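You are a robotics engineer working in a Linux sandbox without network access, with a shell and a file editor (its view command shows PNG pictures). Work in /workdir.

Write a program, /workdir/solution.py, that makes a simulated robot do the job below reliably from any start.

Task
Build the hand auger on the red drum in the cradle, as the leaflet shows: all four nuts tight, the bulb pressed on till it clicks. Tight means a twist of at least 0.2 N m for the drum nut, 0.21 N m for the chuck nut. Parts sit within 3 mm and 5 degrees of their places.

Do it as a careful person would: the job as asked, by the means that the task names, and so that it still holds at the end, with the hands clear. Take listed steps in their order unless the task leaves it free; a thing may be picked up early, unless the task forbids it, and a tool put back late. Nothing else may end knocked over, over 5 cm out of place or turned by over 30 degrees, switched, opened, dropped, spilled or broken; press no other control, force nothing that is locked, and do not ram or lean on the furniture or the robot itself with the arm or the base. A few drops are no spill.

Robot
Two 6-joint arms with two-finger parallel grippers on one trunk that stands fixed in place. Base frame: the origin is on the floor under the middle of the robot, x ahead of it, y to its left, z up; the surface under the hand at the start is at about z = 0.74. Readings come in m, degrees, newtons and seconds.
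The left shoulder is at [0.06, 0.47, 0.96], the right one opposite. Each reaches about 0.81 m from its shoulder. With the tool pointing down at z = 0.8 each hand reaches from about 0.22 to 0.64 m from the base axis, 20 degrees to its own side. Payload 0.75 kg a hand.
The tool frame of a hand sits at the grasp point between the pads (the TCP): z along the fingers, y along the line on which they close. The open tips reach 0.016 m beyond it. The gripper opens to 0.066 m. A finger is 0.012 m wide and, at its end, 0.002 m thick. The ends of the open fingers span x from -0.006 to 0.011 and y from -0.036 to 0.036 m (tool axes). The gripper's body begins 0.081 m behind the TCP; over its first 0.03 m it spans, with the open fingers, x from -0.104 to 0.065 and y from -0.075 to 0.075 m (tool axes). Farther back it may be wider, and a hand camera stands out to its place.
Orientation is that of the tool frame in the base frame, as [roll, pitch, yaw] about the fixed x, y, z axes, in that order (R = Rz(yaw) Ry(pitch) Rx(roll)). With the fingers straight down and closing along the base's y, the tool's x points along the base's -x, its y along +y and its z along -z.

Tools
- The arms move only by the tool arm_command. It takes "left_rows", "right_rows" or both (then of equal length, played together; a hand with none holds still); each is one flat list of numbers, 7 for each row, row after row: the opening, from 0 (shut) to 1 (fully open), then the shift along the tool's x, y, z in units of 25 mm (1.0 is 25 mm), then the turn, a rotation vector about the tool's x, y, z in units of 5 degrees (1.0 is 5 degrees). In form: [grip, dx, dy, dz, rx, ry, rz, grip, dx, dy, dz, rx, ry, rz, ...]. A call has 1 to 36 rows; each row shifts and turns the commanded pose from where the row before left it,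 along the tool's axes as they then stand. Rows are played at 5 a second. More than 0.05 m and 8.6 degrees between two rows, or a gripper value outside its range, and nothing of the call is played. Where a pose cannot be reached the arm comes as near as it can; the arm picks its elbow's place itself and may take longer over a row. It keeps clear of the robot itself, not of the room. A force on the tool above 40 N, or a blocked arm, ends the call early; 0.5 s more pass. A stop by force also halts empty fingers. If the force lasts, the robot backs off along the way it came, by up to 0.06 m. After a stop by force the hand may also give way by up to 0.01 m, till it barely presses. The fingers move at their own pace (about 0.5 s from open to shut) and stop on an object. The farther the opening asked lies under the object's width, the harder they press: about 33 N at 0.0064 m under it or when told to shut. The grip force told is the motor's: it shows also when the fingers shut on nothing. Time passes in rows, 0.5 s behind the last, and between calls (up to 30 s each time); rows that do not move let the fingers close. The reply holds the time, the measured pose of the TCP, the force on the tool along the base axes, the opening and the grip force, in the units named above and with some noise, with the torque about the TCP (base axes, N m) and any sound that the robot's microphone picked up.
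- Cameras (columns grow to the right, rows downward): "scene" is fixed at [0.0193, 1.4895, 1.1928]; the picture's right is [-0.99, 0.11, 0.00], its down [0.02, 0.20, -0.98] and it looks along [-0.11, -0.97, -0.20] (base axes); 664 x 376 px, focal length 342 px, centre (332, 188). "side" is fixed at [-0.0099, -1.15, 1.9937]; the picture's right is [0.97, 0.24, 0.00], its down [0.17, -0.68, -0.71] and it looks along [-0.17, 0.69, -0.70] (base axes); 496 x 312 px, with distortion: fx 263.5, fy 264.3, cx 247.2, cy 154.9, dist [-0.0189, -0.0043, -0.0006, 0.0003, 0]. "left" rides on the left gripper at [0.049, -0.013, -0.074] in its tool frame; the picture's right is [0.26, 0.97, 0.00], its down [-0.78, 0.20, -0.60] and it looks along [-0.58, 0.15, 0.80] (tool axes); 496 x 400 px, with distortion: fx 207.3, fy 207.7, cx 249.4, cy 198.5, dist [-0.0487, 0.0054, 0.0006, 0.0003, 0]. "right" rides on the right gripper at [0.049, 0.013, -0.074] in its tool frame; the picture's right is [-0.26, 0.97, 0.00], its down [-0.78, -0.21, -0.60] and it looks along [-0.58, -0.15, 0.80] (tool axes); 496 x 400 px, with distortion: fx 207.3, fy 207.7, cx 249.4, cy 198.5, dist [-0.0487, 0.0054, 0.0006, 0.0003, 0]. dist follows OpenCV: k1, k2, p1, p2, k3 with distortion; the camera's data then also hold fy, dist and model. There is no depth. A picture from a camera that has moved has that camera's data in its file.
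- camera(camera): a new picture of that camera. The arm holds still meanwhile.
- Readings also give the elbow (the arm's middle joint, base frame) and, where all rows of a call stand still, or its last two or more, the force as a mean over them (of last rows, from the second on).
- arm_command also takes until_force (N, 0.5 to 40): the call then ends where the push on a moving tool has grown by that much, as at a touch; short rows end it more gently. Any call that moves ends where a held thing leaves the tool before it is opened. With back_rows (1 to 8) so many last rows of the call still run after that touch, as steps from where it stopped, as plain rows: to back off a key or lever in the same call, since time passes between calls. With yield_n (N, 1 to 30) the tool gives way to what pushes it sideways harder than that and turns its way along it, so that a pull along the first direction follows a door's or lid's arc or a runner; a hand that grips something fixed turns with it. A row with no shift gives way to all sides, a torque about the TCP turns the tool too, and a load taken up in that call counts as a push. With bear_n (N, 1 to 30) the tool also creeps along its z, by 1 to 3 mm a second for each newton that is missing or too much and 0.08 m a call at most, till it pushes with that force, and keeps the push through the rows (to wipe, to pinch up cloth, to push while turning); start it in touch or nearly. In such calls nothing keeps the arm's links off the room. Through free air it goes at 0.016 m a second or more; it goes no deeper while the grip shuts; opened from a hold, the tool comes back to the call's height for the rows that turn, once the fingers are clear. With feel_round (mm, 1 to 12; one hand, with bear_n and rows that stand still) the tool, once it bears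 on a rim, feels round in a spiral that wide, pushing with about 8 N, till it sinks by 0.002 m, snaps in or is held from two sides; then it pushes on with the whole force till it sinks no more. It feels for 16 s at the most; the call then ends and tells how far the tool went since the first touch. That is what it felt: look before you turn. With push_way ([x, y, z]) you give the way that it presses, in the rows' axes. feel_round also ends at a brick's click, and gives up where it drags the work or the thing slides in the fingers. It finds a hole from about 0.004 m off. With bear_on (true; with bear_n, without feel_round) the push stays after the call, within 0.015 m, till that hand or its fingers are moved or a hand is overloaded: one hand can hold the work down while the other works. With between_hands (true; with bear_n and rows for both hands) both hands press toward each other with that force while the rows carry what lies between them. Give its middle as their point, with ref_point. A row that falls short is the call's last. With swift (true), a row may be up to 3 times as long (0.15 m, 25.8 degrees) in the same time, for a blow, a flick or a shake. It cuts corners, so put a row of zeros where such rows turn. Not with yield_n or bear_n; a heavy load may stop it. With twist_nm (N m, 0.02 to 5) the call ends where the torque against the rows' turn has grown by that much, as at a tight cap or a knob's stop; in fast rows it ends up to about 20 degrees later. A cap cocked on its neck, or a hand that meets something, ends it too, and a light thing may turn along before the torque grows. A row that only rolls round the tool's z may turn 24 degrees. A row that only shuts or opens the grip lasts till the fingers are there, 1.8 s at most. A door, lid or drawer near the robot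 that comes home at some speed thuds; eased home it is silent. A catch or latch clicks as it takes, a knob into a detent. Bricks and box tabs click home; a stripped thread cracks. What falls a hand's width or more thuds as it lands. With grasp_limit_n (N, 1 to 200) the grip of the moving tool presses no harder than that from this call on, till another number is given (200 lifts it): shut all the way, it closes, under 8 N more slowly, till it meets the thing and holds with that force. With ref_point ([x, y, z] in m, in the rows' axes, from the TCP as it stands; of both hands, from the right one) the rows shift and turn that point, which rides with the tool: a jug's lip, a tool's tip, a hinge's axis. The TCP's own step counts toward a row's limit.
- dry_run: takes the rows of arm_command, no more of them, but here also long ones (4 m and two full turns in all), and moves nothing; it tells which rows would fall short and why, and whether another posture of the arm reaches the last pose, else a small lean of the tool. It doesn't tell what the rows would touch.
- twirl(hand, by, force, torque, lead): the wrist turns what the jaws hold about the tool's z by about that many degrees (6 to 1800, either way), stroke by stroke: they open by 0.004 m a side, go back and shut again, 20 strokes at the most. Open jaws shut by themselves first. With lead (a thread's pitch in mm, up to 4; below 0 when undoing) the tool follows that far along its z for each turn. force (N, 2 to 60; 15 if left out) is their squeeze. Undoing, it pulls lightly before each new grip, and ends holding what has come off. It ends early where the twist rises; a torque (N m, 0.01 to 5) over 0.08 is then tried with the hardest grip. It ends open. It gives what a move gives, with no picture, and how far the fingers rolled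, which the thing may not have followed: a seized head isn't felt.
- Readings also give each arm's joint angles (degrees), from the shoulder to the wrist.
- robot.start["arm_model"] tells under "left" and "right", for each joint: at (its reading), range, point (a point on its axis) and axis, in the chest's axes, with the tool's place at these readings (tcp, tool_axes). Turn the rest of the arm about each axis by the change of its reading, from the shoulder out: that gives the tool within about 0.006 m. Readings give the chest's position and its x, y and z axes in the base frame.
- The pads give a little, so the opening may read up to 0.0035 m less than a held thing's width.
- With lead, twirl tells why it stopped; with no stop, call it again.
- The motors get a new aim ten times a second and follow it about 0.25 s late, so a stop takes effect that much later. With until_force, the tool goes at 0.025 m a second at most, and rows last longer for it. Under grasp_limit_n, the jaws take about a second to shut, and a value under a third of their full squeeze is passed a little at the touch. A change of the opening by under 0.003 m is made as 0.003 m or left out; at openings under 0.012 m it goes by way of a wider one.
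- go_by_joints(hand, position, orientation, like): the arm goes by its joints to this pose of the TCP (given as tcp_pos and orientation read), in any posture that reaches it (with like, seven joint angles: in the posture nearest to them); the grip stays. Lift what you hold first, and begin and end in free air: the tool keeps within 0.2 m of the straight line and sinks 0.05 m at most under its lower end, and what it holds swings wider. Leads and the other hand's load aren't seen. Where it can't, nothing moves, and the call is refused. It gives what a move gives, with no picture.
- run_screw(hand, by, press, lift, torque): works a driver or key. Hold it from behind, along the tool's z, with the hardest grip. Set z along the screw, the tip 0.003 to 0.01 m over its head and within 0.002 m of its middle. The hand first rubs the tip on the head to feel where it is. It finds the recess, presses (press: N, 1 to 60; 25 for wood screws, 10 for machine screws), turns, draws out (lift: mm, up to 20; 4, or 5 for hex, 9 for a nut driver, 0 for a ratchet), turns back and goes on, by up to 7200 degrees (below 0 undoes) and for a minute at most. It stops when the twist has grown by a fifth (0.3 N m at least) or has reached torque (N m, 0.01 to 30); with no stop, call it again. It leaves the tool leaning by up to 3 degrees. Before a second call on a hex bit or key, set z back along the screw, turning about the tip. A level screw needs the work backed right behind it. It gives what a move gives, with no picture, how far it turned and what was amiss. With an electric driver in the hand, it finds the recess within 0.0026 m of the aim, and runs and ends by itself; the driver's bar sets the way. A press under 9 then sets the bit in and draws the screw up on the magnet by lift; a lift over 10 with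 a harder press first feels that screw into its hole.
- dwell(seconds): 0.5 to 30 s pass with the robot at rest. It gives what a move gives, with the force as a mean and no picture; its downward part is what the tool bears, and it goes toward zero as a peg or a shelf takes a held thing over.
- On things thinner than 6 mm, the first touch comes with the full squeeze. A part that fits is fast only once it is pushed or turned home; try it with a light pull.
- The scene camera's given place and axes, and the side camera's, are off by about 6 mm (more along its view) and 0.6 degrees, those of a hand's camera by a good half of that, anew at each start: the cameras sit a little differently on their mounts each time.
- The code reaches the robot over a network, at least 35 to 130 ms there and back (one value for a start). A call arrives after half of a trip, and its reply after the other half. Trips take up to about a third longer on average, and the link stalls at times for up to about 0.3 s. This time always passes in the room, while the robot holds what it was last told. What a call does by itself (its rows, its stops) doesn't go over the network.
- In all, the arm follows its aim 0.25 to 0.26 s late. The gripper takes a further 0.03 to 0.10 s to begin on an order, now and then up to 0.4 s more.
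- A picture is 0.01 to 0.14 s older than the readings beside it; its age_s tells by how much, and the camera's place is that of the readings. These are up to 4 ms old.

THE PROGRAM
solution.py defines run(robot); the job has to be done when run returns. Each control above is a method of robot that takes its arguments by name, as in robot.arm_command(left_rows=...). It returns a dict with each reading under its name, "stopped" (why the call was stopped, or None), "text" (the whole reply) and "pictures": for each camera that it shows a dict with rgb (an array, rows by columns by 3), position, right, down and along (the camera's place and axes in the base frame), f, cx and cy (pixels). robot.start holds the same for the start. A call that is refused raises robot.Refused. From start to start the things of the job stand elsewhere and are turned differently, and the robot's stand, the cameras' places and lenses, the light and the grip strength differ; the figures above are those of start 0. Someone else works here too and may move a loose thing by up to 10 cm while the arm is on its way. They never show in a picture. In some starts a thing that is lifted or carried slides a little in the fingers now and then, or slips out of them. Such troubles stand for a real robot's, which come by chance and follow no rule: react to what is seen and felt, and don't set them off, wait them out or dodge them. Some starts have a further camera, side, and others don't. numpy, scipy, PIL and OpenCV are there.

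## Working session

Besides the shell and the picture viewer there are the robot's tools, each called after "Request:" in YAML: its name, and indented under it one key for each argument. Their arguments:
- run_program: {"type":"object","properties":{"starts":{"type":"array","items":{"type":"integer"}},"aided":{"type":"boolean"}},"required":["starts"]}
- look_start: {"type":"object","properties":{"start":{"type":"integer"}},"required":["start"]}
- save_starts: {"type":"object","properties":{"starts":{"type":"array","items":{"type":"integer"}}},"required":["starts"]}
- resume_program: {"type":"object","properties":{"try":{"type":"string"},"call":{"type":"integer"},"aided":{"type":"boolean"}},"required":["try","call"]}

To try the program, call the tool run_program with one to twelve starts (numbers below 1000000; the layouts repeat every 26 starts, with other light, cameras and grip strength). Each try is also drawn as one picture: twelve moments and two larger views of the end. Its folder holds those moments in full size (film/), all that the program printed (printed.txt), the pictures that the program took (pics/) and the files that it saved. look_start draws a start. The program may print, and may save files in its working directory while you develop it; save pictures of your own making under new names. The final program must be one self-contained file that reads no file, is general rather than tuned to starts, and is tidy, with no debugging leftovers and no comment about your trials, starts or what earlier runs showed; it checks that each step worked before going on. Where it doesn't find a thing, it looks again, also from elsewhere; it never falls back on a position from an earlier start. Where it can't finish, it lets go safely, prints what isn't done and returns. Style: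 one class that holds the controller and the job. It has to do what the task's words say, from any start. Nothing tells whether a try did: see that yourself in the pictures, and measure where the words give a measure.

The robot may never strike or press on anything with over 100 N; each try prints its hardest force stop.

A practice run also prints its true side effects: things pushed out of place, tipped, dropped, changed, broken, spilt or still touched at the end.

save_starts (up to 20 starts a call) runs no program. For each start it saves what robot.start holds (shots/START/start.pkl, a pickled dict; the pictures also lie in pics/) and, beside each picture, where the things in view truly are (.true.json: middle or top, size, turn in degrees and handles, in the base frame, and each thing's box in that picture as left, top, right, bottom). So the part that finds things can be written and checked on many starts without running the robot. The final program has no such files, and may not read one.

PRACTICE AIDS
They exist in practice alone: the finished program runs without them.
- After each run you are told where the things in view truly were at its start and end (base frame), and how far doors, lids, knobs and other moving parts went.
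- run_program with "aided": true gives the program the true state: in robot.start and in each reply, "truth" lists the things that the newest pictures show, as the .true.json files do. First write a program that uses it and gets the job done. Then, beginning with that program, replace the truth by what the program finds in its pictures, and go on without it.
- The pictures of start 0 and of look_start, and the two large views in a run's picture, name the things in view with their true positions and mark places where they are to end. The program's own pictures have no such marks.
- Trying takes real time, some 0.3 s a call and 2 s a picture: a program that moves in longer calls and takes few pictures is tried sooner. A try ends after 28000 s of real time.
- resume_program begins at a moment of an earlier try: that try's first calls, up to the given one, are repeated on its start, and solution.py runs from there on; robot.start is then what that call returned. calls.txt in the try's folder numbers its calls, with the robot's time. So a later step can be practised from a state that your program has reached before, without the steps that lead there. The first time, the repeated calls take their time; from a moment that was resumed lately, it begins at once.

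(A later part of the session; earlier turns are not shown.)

```bash
cd /workdir; ls; wc -l dev/*.py; cat dev/mk.sh; cat dev/geo.py
```

```text
dev
pics
runs
shots
solution.py
start0
tmp
    74 dev/base.py
    34 dev/dbg.py
    27 dev/e1.py
    18 dev/e2.py
    16 dev/e3.py
    15 dev/e4.py
    20 dev/e5.py
    29 dev/e6.py
     9 dev/e7.py
   897 dev/full.py
   305 dev/geo.py
    69 dev/hand.py
   115 dev/harness.py
   294 dev/job_0.py
    81 dev/job_1.py
    67 dev/kin.py
   522 dev/lib.py
    45 dev/shapefit.py
    52 dev/shapes.py
    29 dev/sight.py
    59 dev/t1.py
  2777 total
#!/bin/sh
cd /workdir/dev
cat geo.py kin.py hand.py shapes.py sight.py > lib.py
cat lib.py job_*.py > full.py
if [ -n "$1" ]; then cat full.py harness.py $1 > ../solution.py; fi
from types import SimpleNamespace as Bag

import cv2
import numpy as np
from scipy.optimize import least_squares
from scipy.spatial import ConvexHull
from scipy.spatial.transform import Rotation

MM = 0.001
UP = np.array([0.0, 0.0, 1.0])


# ---------------------------------------------------------------- frames

def unit(v):
    return v / np.maximum(np.linalg.norm(v, axis=-1, keepdims=True), 1e-12)


def turn(axis, degrees):
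    """Rotation matrix about the x, y or z axis."""
    c, s = np.cos(np.radians(degrees)), np.sin(np.radians(degrees))
    if axis == 'x':
        return np.array([[1, 0, 0], [0, c, -s], [0, s, c]])
    if axis == 'y':
        return np.array([[c, 0, s], [0, 1, 0], [-s, 0, c]])
    return np.array([[c, -s, 0], [s, c, 0], [0, 0, 1]])


def spin(vector):
    """Rotation matrix of a rotation vector in degrees."""
    return cv2.Rodrigues(np.radians(np.asarray(vector, float)))[0]


def spin_of(rotation):
    return np.degrees(Rotation.from_matrix(rotation).as_rotvec())


def pose(position=(0, 0, 0), rotation=np.eye(3)):
    matrix = np.eye(4)
    matrix[:3, :3], matrix[:3, 3] = rotation, position
    return matrix


def inverse(matrix):
    return pose(-matrix[:3, :3].T @ matrix[:3, 3], matrix[:3, :3].T)


def carry(matrix, points):
    return np.asarray(points) @ matrix[:3, :3].T + matrix[:3, 3]


def nudged(matrix, change):
    """A pose shifted (m) and turned (degrees) about its own origin, along the outer axes."""
    return pose(matrix[:3, 3] + change[:3], spin(change[3:6]) @ matrix[:3, :3])


def wrap(degrees, period=360):
    return (degrees + period / 2) % period - period / 2


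def heading(v):
    return np.degrees(np.arctan2(v[1], v[0]))


def polar(radius, degrees, z=0.0):
    return np.array([radius * np.cos(np.radians(degrees)), radius * np.sin(np.radians(degrees)), z])


# ---------------------------------------------------------------- solids

def lathe(outline, at=(0, 0, 0)):
    """A solid of revolution about z from a closed (radius, height) outline in mm."""
    return Bag(outline=np.array(outline, float) * MM, at=np.array(at, float) * MM)


def hull(corners):
    """A convex solid from its corners in mm."""
    points = np.array(corners, float) * MM
    convex = ConvexHull(points)
    edges = []
    for face, (simplex, neighbours) in enumerate(zip(convex.simplices, convex.neighbors)):
        for k, other in enumerate(neighbours):
            if other > face and convex.equations[face, :3] @ convex.equations[other, :3] < 0.995:
                edges.append((*points[np.delete(simplex, k)], convex.equations[face, :3], convex.equations[other, :3]))
    return Bag(outline=None, planes=np.unique(convex.equations.round(7), axis=0), edges=np.array(edges), points=points)


def wire(*lines):
    """Bare straight edges between corners in mm, which hide nothing."""
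    return Bag(outline=None, planes=None, lines=np.array(lines, float) * MM)


def cast(shape, origin, rays):
    """Distance along each unit ray to the first surface of a shape (a list of solids)."""
    nearest = np.full(len(rays), np.inf)
    with np.errstate(all='ignore'):
        for solid in shape:
            if solid.outline is None and solid.planes is None:
                continue
            if solid.outline is None:
                slope = rays @ solid.planes[:, :3].T
                t = -(solid.planes[:, :3] @ origin + solid.planes[:, 3]) / slope
                enter, leave = np.where(slope < 0, t, 0).max(1), np.where(slope >= 0, t, np.inf).min(1)
                nearest = np.minimum(nearest, np.where((enter < leave) & (enter > 0), enter, np.inf))
                continue
            o = origin - solid.at
            a, b, c = (rays[:, :2] ** 2).sum(1), rays[:, :2] @ o[:2], o[:2] @ o[:2]
            for (r0, z0), (r1, z1) in zip(solid.outline, np.roll(solid.outline, -1, 0)):
                if z0 == z1:
                    t = (z0 - o[2]) / rays[:, 2]
                    square = a * t * t + 2 * b * t + c
                    hits = [(t, (square - r0 * r0) * (square - r1 * r1) <= 0)]
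                elif r0 or r1:
                    k = (r1 - r0) / (z1 - z0)
                    u, v = k * rays[:, 2], r0 + k * (o[2] - z0)
                    root = np.sqrt((b - u * v) ** 2 - (a - u * u) * (c - v * v))
                    both = [(u * v - b + s * root) / (a - u * u) for s in (-1, 1)]
                    hits = [(t, (o[2] + t * rays[:, 2] - z0) * (o[2] + t * rays[:, 2] - z1) <= 0) for t in both]
                else:
                    continue
                for t, valid in hits:
                    nearest = np.where(valid & (t > 0) & (t < nearest), t, nearest)
    return nearest


def edge_points(shape, eye, spacing):
    """Points and tangents on the creases and limbs of a shape as it is seen from the eye."""
    points, tangents = [], []

    def line(a, b):
        count = int(np.linalg.norm(np.cross(b - a, unit(a - eye))) / spacing + 0.5)
        if count:
            points.append(a + np.outer((np.arange(count) + 0.5) / count, b - a))
            tangents.append(np.tile(unit(b - a), (count, 1)))

    for solid in shape:
        if solid.outline is None and solid.planes is None:
            for a, b in solid.lines:
                line(a, b)
            continue
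        if solid.outline is None:
            for a, b, one, two in solid.edges:
                facing = one @ (eye - a), two @ (eye - a)
                if max(facing) > 0 and (min(facing) < 0 or one @ two < 0.6):
                    line(a, b)
            continue
        o = eye - solid.at
        for (r0, z0), (r1, z1) in zip(solid.outline, np.roll(solid.outline, -1, 0)):
            if r0:
                angles = np.linspace(0, 2 * np.pi, max(10, int(2 * np.pi * r0 / spacing)), endpoint=False)
                ring = np.c_[np.cos(angles), np.sin(angles), 0 * angles]
                points.append(solid.at + r0 * ring + z0 * UP)
                tangents.append(np.cross(UP, ring))
            if z1 > z0 and (r0 or r1):
                cosine = (r0 + (r1 - r0) / (z1 - z0) * (o[2] - z0)) / max(np.hypot(o[0], o[1]), 1e-9)
                for side in (-1, 1) if abs(cosine) < 1 else ():
                    angle = heading(o) + side * np.degrees(np.arccos(cosine))
                    line(solid.at + polar(r0, angle, z0), solid.at + polar(r1, angle, z1))
    return np.vstack(points), np.vstack(tangents)


# ---------------------------------------------------------------- pictures

def make_view(picture):
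    """A picture with its lens and its camera's pose as read."""
    rotation = Rotation.from_matrix(np.array([picture['right'], picture['down'], picture['along']]).T).as_matrix()
    return Bag(rgb=np.asarray(picture['rgb']).astype(np.float32), pose=pose(picture['position'], rotation),
               focal=np.array([picture['f'], picture.get('fy', picture['f'])]),
               centre=np.array([picture['cx'], picture['cy']]), dist=np.array(picture.get('dist', np.zeros(5)), float))


def distort(view, xy):
    k1, k2, p1, p2, k3 = view.dist
    x, y = xy[..., 0], xy[..., 1]
    r = np.minimum(x * x + y * y, 4)
    scale = 1 + r * (k1 + r * (k2 + r * k3))
    return np.stack([x * scale + 2 * p1 * x * y + p2 * (r + 2 * x * x), y * scale + 2 * p2 * x * y + p1 * (r + 2 * y * y)], -1)


def project(view, points):
    """Pixels of points that are given in the camera's frame."""
    return distort(view, points[..., :2] / np.maximum(points[..., 2:], 1e-4)) * view.focal + view.centre - 0.5


def rays_of(view, pixels):
    wanted = (np.asarray(pixels, float) + 0.5 - view.centre) / view.focal
    xy = wanted
    for _ in range(6):
        xy = xy + wanted - distort(view, xy)
    return unit(np.concatenate([xy, np.ones_like(xy[..., :1])], -1))


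def sample(image, pixels):
    flat = np.asarray(pixels, np.float32).reshape(len(pixels), -1, 2)
    values = cv2.remap(image, flat, None, cv2.INTER_LINEAR, borderMode=cv2.BORDER_REPLICATE)
    return values.reshape(pixels.shape[:-1] + image.shape[2:])


def depth_of(things, rays):
    """Distance to the nearest of some (shape, pose in the camera's frame) along each ray."""
    depth = np.full(len(rays), np.inf)
    for shape, place in things:
        depth = np.minimum(depth, cast(shape, inverse(place)[:3, 3], rays @ place[:3, :3]))
    return depth


def contour(view, shape, place, screens=(), step=2.5):
    """The visible edges of a shape at a pose in the camera's frame; screens may hide some of them."""
    eye = inverse(place)[:3, 3]
    local, tangents = edge_points(shape, eye, step * np.linalg.norm(eye) / view.focal[0])
    points = carry(place, local)
    pixels = project(view, points)
    along = project(view, carry(place, local + 1e-4 * tangents)) - pixels
    normals = unit(along[:, ::-1] * [1, -1])
    reach = np.linalg.norm(points, axis=1)
    keep = (points[:, 2] > 0.01) & (pixels > 4).all(1) & (pixels < np.array(view.rgb.shape[1::-1]) - 5).all(1)
    index = np.flatnonzero(keep)
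    local, pixels, normals, reach = local[keep], pixels[keep], normals[keep], reach[keep]
    offsets = np.array([-0.1, 0.1, -1.5, 1.5])
    rays = rays_of(view, pixels + offsets[:, None, None] * normals).reshape(-1, 3)
    own = depth_of([(shape, place)], rays).reshape(4, -1) - reach
    other = depth_of(screens, rays).reshape(4, -1) - reach
    slack = 0.004 * reach + 0.3 * MM
    keep = (own[:2].max(0) > -slack) & (other.min(0) > -3 * MM)
    side = np.isinf(own[1]).astype(int) - np.isinf(own[0])
    inner = (side == 0) & np.isfinite(own).any(0)
    keep &= ~inner | np.isfinite(own).all(0)
    normals = normals * np.where(side < 0, -1, 1)[:, None]
    return Bag(local=local[keep], pixels=pixels[keep], normals=normals[keep], outer=~inner[keep], index=index[keep])


def edge_strength(view, pixels, normals, reach):
    """Colour slope across each edge point, every half pixel within reach of it."""
    steps = np.arange(-reach - 1, reach + 1.01, 0.5)
    line = pixels[:, None] + steps[:, None] * normals[:, None]
    aside = normals[:, None, ::-1] * [1, -1]
    colours = sum(sample(view.rgb, line + k * aside) for k in (-0.9, 0, 0.9)) / 3
    slope = (colours[:, 4:] + colours[:, 3:-1] - colours[:, 1:-3] - colours[:, :-4]) / 3
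    return steps[2:-2], np.linalg.norm(slope, axis=2)


def match_edges(view, edges, reach):
    """For each edge point the offset to the picture's likeliest edge, and how much to trust it."""
    steps, strength = edge_strength(view, edges.pixels, edges.normals, np.ceil(reach) + 1)
    left, middle, right = strength[:, :-2], strength[:, 1:-1], strength[:, 2:]
    score = ((middle >= left) & (middle > right)) * middle / (middle + 25) * np.exp(-(steps[1:-1] / reach) ** 2)
    rows, best = np.arange(len(score)), score.argmax(1)
    a, b, c = left[rows, best], middle[rows, best], right[rows, best]
    offset = steps[1:-1][best] + 0.25 * (a - c) / np.minimum(a - 2 * b + c, -1e-6)
    trust = (score[rows, best] > 0) * np.clip((b - 4) / 12, 0, 1)
    return np.where(trust > 0, offset, 0), trust


def fit(layout, spread, reaches=(5, 3, 2, 1.5, 1.5), start=None):
    """Fits parameters so that modelled edges meet those in the pictures.

    layout(x) lists (view, shape, pose in the camera's frame, screens); spread is each parameter's prior deviation from zero.
    """
    spread = np.array(spread, float)
    x = np.zeros(len(spread)) if start is None else np.array(start, float)
    result = Bag(x=x, score=0.0, scores=[], count=0, error=spread, covariance=np.diag(spread ** 2))
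    for reach in reaches:
        items = layout(x)
        varied = [layout(x + 0.01 * spread * e) for e in np.eye(len(x))]
        slopes, offsets, weights, scores = [], [], [], []
        for k, (view, shape, place, screens) in enumerate(items):
            edges = contour(view, shape, place, screens)
            if len(edges.local) < 3:
                scores.append(0.0)
                continue
            offset, trust = match_edges(view, edges, reach)
            moved = np.array([project(view, carry(other[k][2], edges.local)) for other in varied])
            slopes.append(((moved - edges.pixels) * edges.normals).sum(2).T / 0.01)
            offsets.append(offset)
            weights.append(trust * np.where(edges.outer, 1.0, 0.4))
            scores.append(np.average(trust * (abs(offset) < 1), weights=np.where(edges.outer, 1.0, 0.2)))
        if not slopes:
            return result
        slope, offset, weight = np.vstack(slopes), np.concatenate(offsets), np.concatenate(weights)
        step = np.zeros(len(x))
        for scale in np.array([1, 0.6, 0.4, 0.3, 0.3]) * reach:
            w = weight / (1 + ((offset - slope @ step) / scale) ** 2) ** 2
            normal = slope.T @ (slope * w[:, None]) + np.eye(len(x))
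            step = np.linalg.solve(normal, slope.T @ (w * offset) - x / spread)
        x = x + step * spread
        covariance = np.linalg.inv(normal) * np.outer(spread, spread)
        result = Bag(x=x, score=float(np.mean(scores)), scores=scores, count=len(offset), error=np.sqrt(np.diag(covariance)),
                     covariance=covariance, rms=np.sqrt(np.average((offset - slope @ step) ** 2, weights=w + 1e-9)))
    return result


def best_shift(view, edges, reach):
    """The shift in the picture, within reach, that lays the edge points best on edges."""
    smooth = cv2.GaussianBlur(view.rgb, (0, 0), 1.0)
    dx, dy = cv2.Sobel(smooth, -1, 1, 0) / 8, cv2.Sobel(smooth, -1, 0, 1) / 8
    pad = reach + 1
    dx, dy = (cv2.copyMakeBorder(d, pad, pad, pad, pad, cv2.BORDER_CONSTANT) for d in (dx, dy))
    total = np.zeros((2 * reach + 1,) * 2)
    for (u, v), (nx, ny), outer in zip(edges.pixels.round().astype(int) + 1, edges.normals, edges.outer):
        window = slice(v, v + 2 * reach + 1), slice(u, u + 2 * reach + 1)
        across = np.linalg.norm(dx[window] * nx + dy[window] * ny, axis=2)
        along = np.linalg.norm(dx[window] * ny - dy[window] * nx, axis=2)
        total += (1.0 if outer else 0.4) * np.maximum(across - along, 0) / (across + 8)
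    v, u = np.unravel_index(total.argmax(), total.shape)
    return np.array([u, v]) - reach, total.max() / max(np.where(edges.outer, 1.0, 0.4).sum(), 1)
```

```bash
cd /workdir; cat dev/kin.py dev/hand.py dev/shapes.py dev/sight.py
```

```text
# ---------------------------------------------------------------- the arms

UPPER_ARM, FOREARM, HAND = np.array([0.0595, 0.0, 0.3]), 0.3, 0.1997
LOWEST = np.array([-170, -100, 16, -170, 8, -172.0])
HIGHEST = np.array([170, 68, 150, 170, 123, 172.0])
STIFFNESS = np.array([1.9, 1.9, 3.3, 0.7, 1.1, 0.4])
FRICTION = np.array([0.28, 2.2, 1.6, 0.1, 0.24, 0.05])
IDLE_TORQUE = np.array([0, -0.6, -0.1, 0, 0, 0])
SAG = np.array([0, 2.3, 0.7, 1.0, -1.0, 0])
ONSET = np.array([0.05, 0.03, 0.2, 0.3, 0.3, 0.3])
DOWN = np.diag([-1.0, 1.0, -1.0])
OPENING = 0.066


def chain(arm, q):
    """The elbow, the wrist, the six joint axes and the tool's pose at some joint angles."""
    waist = turn('z', q[0])
    elbow = arm.shoulder + waist @ turn('y', q[1]) @ UPPER_ARM
    forearm = waist @ turn('y', q[1] + q[2]) @ turn('z', q[3])
    wrist = elbow + FOREARM * forearm[:, 2]
    tool = forearm @ turn('y', q[4]) @ turn('z', q[5])
    axes = np.array([UP, waist[:, 1], waist[:, 1], forearm[:, 2], forearm[:, 1], tool[:, 2]])
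    return elbow, wrist, axes, pose(wrist + HAND * tool[:, 2], tool)


def forward(arm, q):
    return chain(arm, q)[3]


def jacobian(arm, q, point=(0, 0, 0)):
    """Shift (m) of a point of the tool and turn (degrees) of the tool for a degree of each joint."""
    elbow, wrist, axes, tool = chain(arm, q)
    levers = carry(tool, point) - np.array([arm.shoulder, arm.shoulder, elbow, wrist, wrist, wrist])
    return np.vstack([np.radians(np.cross(axes, levers)).T, axes.T])


def backward(arm, tool):
    """Joint angles for a tool pose, or None where the arm is too short."""
    wrist = tool[:3, 3] - HAND * tool[:3, 2] - arm.shoulder
    upper, kink = np.linalg.norm(UPPER_ARM), np.arctan2(UPPER_ARM[0], UPPER_ARM[2])
    cosine = (wrist @ wrist - upper ** 2 - FOREARM ** 2) / (2 * upper * FOREARM)
    if abs(cosine) > 1:
        return None
    bend = np.arccos(cosine)
    lean = np.arctan2(np.hypot(wrist[0], wrist[1]), wrist[2]) - np.arctan2(FOREARM * np.sin(bend), upper + FOREARM * cosine)
    waist, shoulder, elbow = heading(wrist), np.degrees(lean - kink), np.degrees(bend + kink)
    rest = (turn('z', waist) @ turn('y', shoulder + elbow)).T @ tool[:3, :3]
    return np.array([waist, shoulder, elbow, heading(rest[:2, 2]), np.degrees(np.arccos(np.clip(rest[2, 2], -1, 1))),
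                     heading([-rest[2, 0], rest[2, 1]])])


def attitude(azimuth, tilt, roll=0.0):
    """A tool that points down, leant by tilt so that its fingers point toward the azimuth, then rolled."""
    return turn('z', azimuth) @ turn('y', -tilt) @ DOWN @ turn('z', roll)


def between(a, b, share):
    change = spin_of(b[:3, :3] @ a[:3, :3].T)
    return nudged(a, share * np.r_[b[:3, 3] - a[:3, 3], change])


def apart(a, b):
    """Distance (m) and angle (degrees) between two poses."""
    cosine = (np.trace(a[:3, :3].T @ b[:3, :3]) - 1) / 2
    return np.linalg.norm(a[:3, 3] - b[:3, 3]), np.degrees(np.arccos(np.clip(cosine, -1, 1)))


# ---------------------------------------------------------------- the gripper

FINGERS = [[hull([(x, side * y, z) for x, y, z in [(-3.1, 0, 16), (6.65, 0, 16), (-3.1, 1.9, 16), (6.65, 1.9, 16),
                                                    (-27, 6.6, -50), (22, 6.6, -50), (-27, 31, -50), (20, 31, -50)]]),
            hull([(x, side * y, z) for x, z in [(12, -24), (27, -33), (32, -42), (30, -51), (24, -75), (-22, -75), (-27, -50)]
                  for y in (1.6 - z / 10, 34)])] for side in (1, -1)]
FINGER_EDGES = [[wire([(-3.75, side * 0.13, 14.2), (-19, side * 4.4, -28)], [(-0.7, 0, 16), (4.2, 0, 16)],
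                      [(7.2, side * 3.2, 13.1), (11.7, side * 13.1, -9.2)])] for side in (1, -1)]


def box_points(x, y, z, spacing):
    """Points (m) on the faces of a box whose spans are given in mm."""
    lines = [np.linspace(low, high, int(np.ceil(abs(high - low) / spacing)) + 1) for low, high in (x, y, z)]
    points = np.stack(np.meshgrid(*lines), -1).reshape(-1, 3)
    return points[((points == points.min(0)) | (points == points.max(0))).any(1)] * MM


def finger_points():
    depths = [-75, -50, -33, -20, 16]
    bounds = [(-22, -27, -21, -16.1, -3.1), (24, 32, 27, 13.9, 6.7), (9, 6.6, 4.9, 3.6, 0), (34, 34, 25, 17.9, 1.9)]
    slices = []
    for z in (16, 12, 8, 3, -2, -8, -14, -20, -27, -34, -42, -50, -62, -75):
        x0, x1, y0, y1 = (np.interp(z, depths, bound) for bound in bounds)
        slices.append(box_points((x0, x1), (y0, y1), (z, z), 6 if z > -25 else 11))
    return np.vstack(slices)


FINGER_POINTS = finger_points()
BODY_POINTS = np.vstack([box_points(*spans, 12) for spans in [
    ((-15, 33), (-75, 75), (-105, -75)), ((-40, 25), (-25, 25), (-225, -105)),
    ((-110, -40), (-21, 21), (-140, -85)), ((42, 66), (-24, 24), (-92, -69))]])


def hand_points(opening):
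    finger = FINGER_POINTS + [0, opening / 2, 0]
    return np.vstack([finger, finger * [1, -1, 1], BODY_POINTS])


def finger_places(mount, opening):
    """The poses of the two fingers in the hand camera's frame."""
    return [inverse(mount) @ pose([0, side * opening / 2, 0]) for side in (1, -1)]


def fit_mount(views, mount):
    """The hand camera's true pose on the tool, from pictures of the fingers at several openings, the widest first."""
    def moved(x):
        return nudged(mount, np.r_[x[:3] * MM, x[3:]])

    def layout(x):
        return [(view, shape, place, ()) for view in views
                for shape, place in zip(FINGER_EDGES, finger_places(moved(x), view.opening))]

    wide, narrow = (cv2.GaussianBlur(view.rgb, (0, 0), 1) + 1 for view in views[:2])
    gain = np.median((narrow / wide).reshape(-1, 3), axis=0)
    change = np.minimum(4 * np.linalg.norm(narrow / gain - wide, axis=2), 100).astype(np.float32)
    tip, seen = np.array([0.002, 0, 0.016]), []
    for view, shape, place, _ in layout(np.zeros(6))[2:4]:
        shift = best_shift(Bag(rgb=cv2.merge([change] * 3)), contour(view, shape, place), 16)[0]
        seen.append(project(view, carry(place, tip)) + shift)
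    spread = np.array([3, 3, 3, 0.2, 0.2, 0.2])
    rough = least_squares(lambda x: np.r_[(np.array([project(view, carry(place, tip)) for view, _, place, _ in layout(x)[2:4]])
                                           - seen).ravel(), x / spread], np.zeros(6)).x
    found = fit(layout, 2 * spread, (3, 2, 1.5, 1.2), rough)
    return moved(found.x), found.score


PAD = np.array([0.001, 0.0, 0.007])


# ---------------------------------------------------------------- the parts (mm, from the middle of each one's foot)

TABLE, RIM, STUD_CIRCLE = 0.740, 0.803, 82.0
LUGS = (0, 120, 240)


def lug(azimuth, low, high):
    outline = [(65.6, 11.7), (65.6, -11.7)] + [polar(9.7, angle)[:2] + [STUD_CIRCLE, 0] for angle in (-90, -45, 0, 45, 90)]
    return hull([turn('z', azimuth) @ [x, y, z] for x, y in outline for z in (low, high)])


def kind(name, shape, posts, weight=0.0):
    """A kind of part; posts are upright cylinders (x, y, radius, foot, top) that hold it, for keeping clear."""
    return Bag(name=name, shape=shape, posts=np.array(posts, float) * MM, weight=weight)


def around(radius, low, high):
    return [(*polar(STUD_CIRCLE, azimuth)[:2], radius, low, high) for azimuth in LUGS]


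DRUM = kind('drum',
            [lathe([(0, -18.5), (66.9, -18.5), (66.9, 0), (64.7, 0), (64.7, -16.5), (0, -16.5)])]
            + [lug(azimuth, -5.5, 0) for azimuth in LUGS]
            + [lathe([(0, 0), (2.65, 0), (2.65, 18.6), (1.95, 19.3), (0, 19.3)], polar(STUD_CIRCLE, azimuth)) for azimuth in LUGS],
            [(0, 0, 67, -63, 0), (0, 0, 85, -63, -20), (0, 70, 45, -63, -50), (0, -70, 45, -63, -50)]
            + around(11, -6, 0) + around(3, 0, 19.5))
COIL = kind('coil',
            [lathe([(38.6, 0), (59.4, 0), (61.2, 1.7), (61.2, 28.6), (59.4, 30.3), (38.6, 30.3)]),
             lathe([(0, 58), (2.6, 58), (2.6, 196), (0, 196)])],
            [(0, 0, 64, 0, 31), (0, 0, 40, 30, 42), (0, 0, 20, 30, 54), (0, 0, 3.2, 0, 196)], 5.2)
COVER = kind('cover',
             [lathe([(0, 0), (67, 0), (67, 15.3), (18.5, 50.3), (18.5, 54.7), (12.1, 54.7), (12.1, 110.5), (9.6, 110.5),
                     (9.6, 125.9), (4, 125.9), (4, 90), (0, 90)])]
             + [lug(azimuth, 0, 4.3) for azimuth in LUGS]
             + [lathe([(0, 4.3), (3.4, 4.3), (3.4, 4.31), (0, 4.31)], polar(STUD_CIRCLE, azimuth)) for azimuth in LUGS],
             [(0, 0, radius, 0, 15.3 + 0.72 * (69 - radius)) for radius in (67, 62, 56, 48, 38, 28)]
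             + [(0, 0, 18.5, 0, 55), (0, 0, 12.1, 0, 111), (0, 0, 9.6, 0, 126)] + around(10, 0, 4.5), 1.0)
RING = kind('ring', [lathe([(12.7, 0), (21, 0), (21, 8.3), (12.7, 8.3)])], [(0, 0, 21, 0, 8.5)])
GRIP = kind('grip',
            [lathe([(12.9, 0), (19.1, 0), (19.1, 45), (12.9, 45)]),
             hull([(x, side * y, z) for x, low, high in ((16.5, 11.6, 42.4), (114.5, 0, 25.7)) for side in (1, -1)
                   for y, z in ((11.3, low + 1.5), (11.3, high - 1.5), (9.8, low), (9.8, high))])],
            [(0, 0, 19.3, 0, 45.5)] + [(x, 0, 13, 13 - 0.13 * x, 46 - 0.16 * x) for x in range(26, 110, 10)])
COLLET = kind('collet', [lathe([(3.2, 0), (7.9, 0), (7.9, 9.3), (6.4, 14), (3.2, 14)])], [(0, 0, 8, 0, 14)])
NUT = kind('nut', [lathe([(3.2, 0), (6.4, 0), (6.4, 5.7), (11.6, 5.7), (12.45, 6.5), (12.45, 14.1), (11.6, 15), (3.2, 15)])],
           [(0, 0, 12.5, 5.7, 15), (0, 0, 6.5, 0, 6)])
CHUCK = kind('chuck', [lathe([(3.8, 0), (15.1, 0), (16, 0.9), (16, 28.8), (8.9, 35.9), (3.8, 35.9)])],
             [(0, 0, 16, 0, 31), (0, 0, 12, 0, 36)])
BULB = kind('bulb', [lathe([(0, 0), (6.7, 0), (6.7, 12.7), (5.3, 12.7), (9, 22), (11.5, 30), (10.4, 38), (5.4, 45.1), (0, 45.1)])],
            [(0, 0, 7, 0, 20), (0, 0, 12, 20, 47)])


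def aimed(view, place, shift):
    """A pose swung about the camera so that it moves by some pixels in the picture."""
    middle = place[:3, 3]
    axis = np.cross(unit(middle), rays_of(view, project(view, middle) + shift))
    return pose(rotation=spin(np.degrees(axis))) @ place


def edge_score(view, edges):
    if edges.outer.sum() < 8:
        return 0.0
    offset, trust = match_edges(view, edges, 2)
    return (trust * (abs(offset) < 1.5))[edges.outer].mean()


def sight(view, shape, place, reach, yaws=(0,)):
    """A large thing's pose in the camera's frame, from a guess that may be off by reach pixels and by one of some yaws."""
    edges = contour(view, shape, place, view.screens, 5)
    if len(edges.local) < 20:
        return None
    place = aimed(view, place, best_shift(view, edges, reach)[0])
    spread = [0.01, 0.01, 0.015, 4, 4, 4]
    for reaches in ((6, 4), (4, 3, 2, 1.5, 1.5)):
        turned = [place @ pose(rotation=turn('z', yaw)) for yaw in yaws]
        place = max(turned, key=lambda guess: edge_score(view, contour(view, shape, guess, view.screens, 4)))
        found = fit(lambda x: [(view, shape, nudged(place, x), view.screens)], spread, reaches)
        found.place = place = nudged(place, found.x)
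    return found
```

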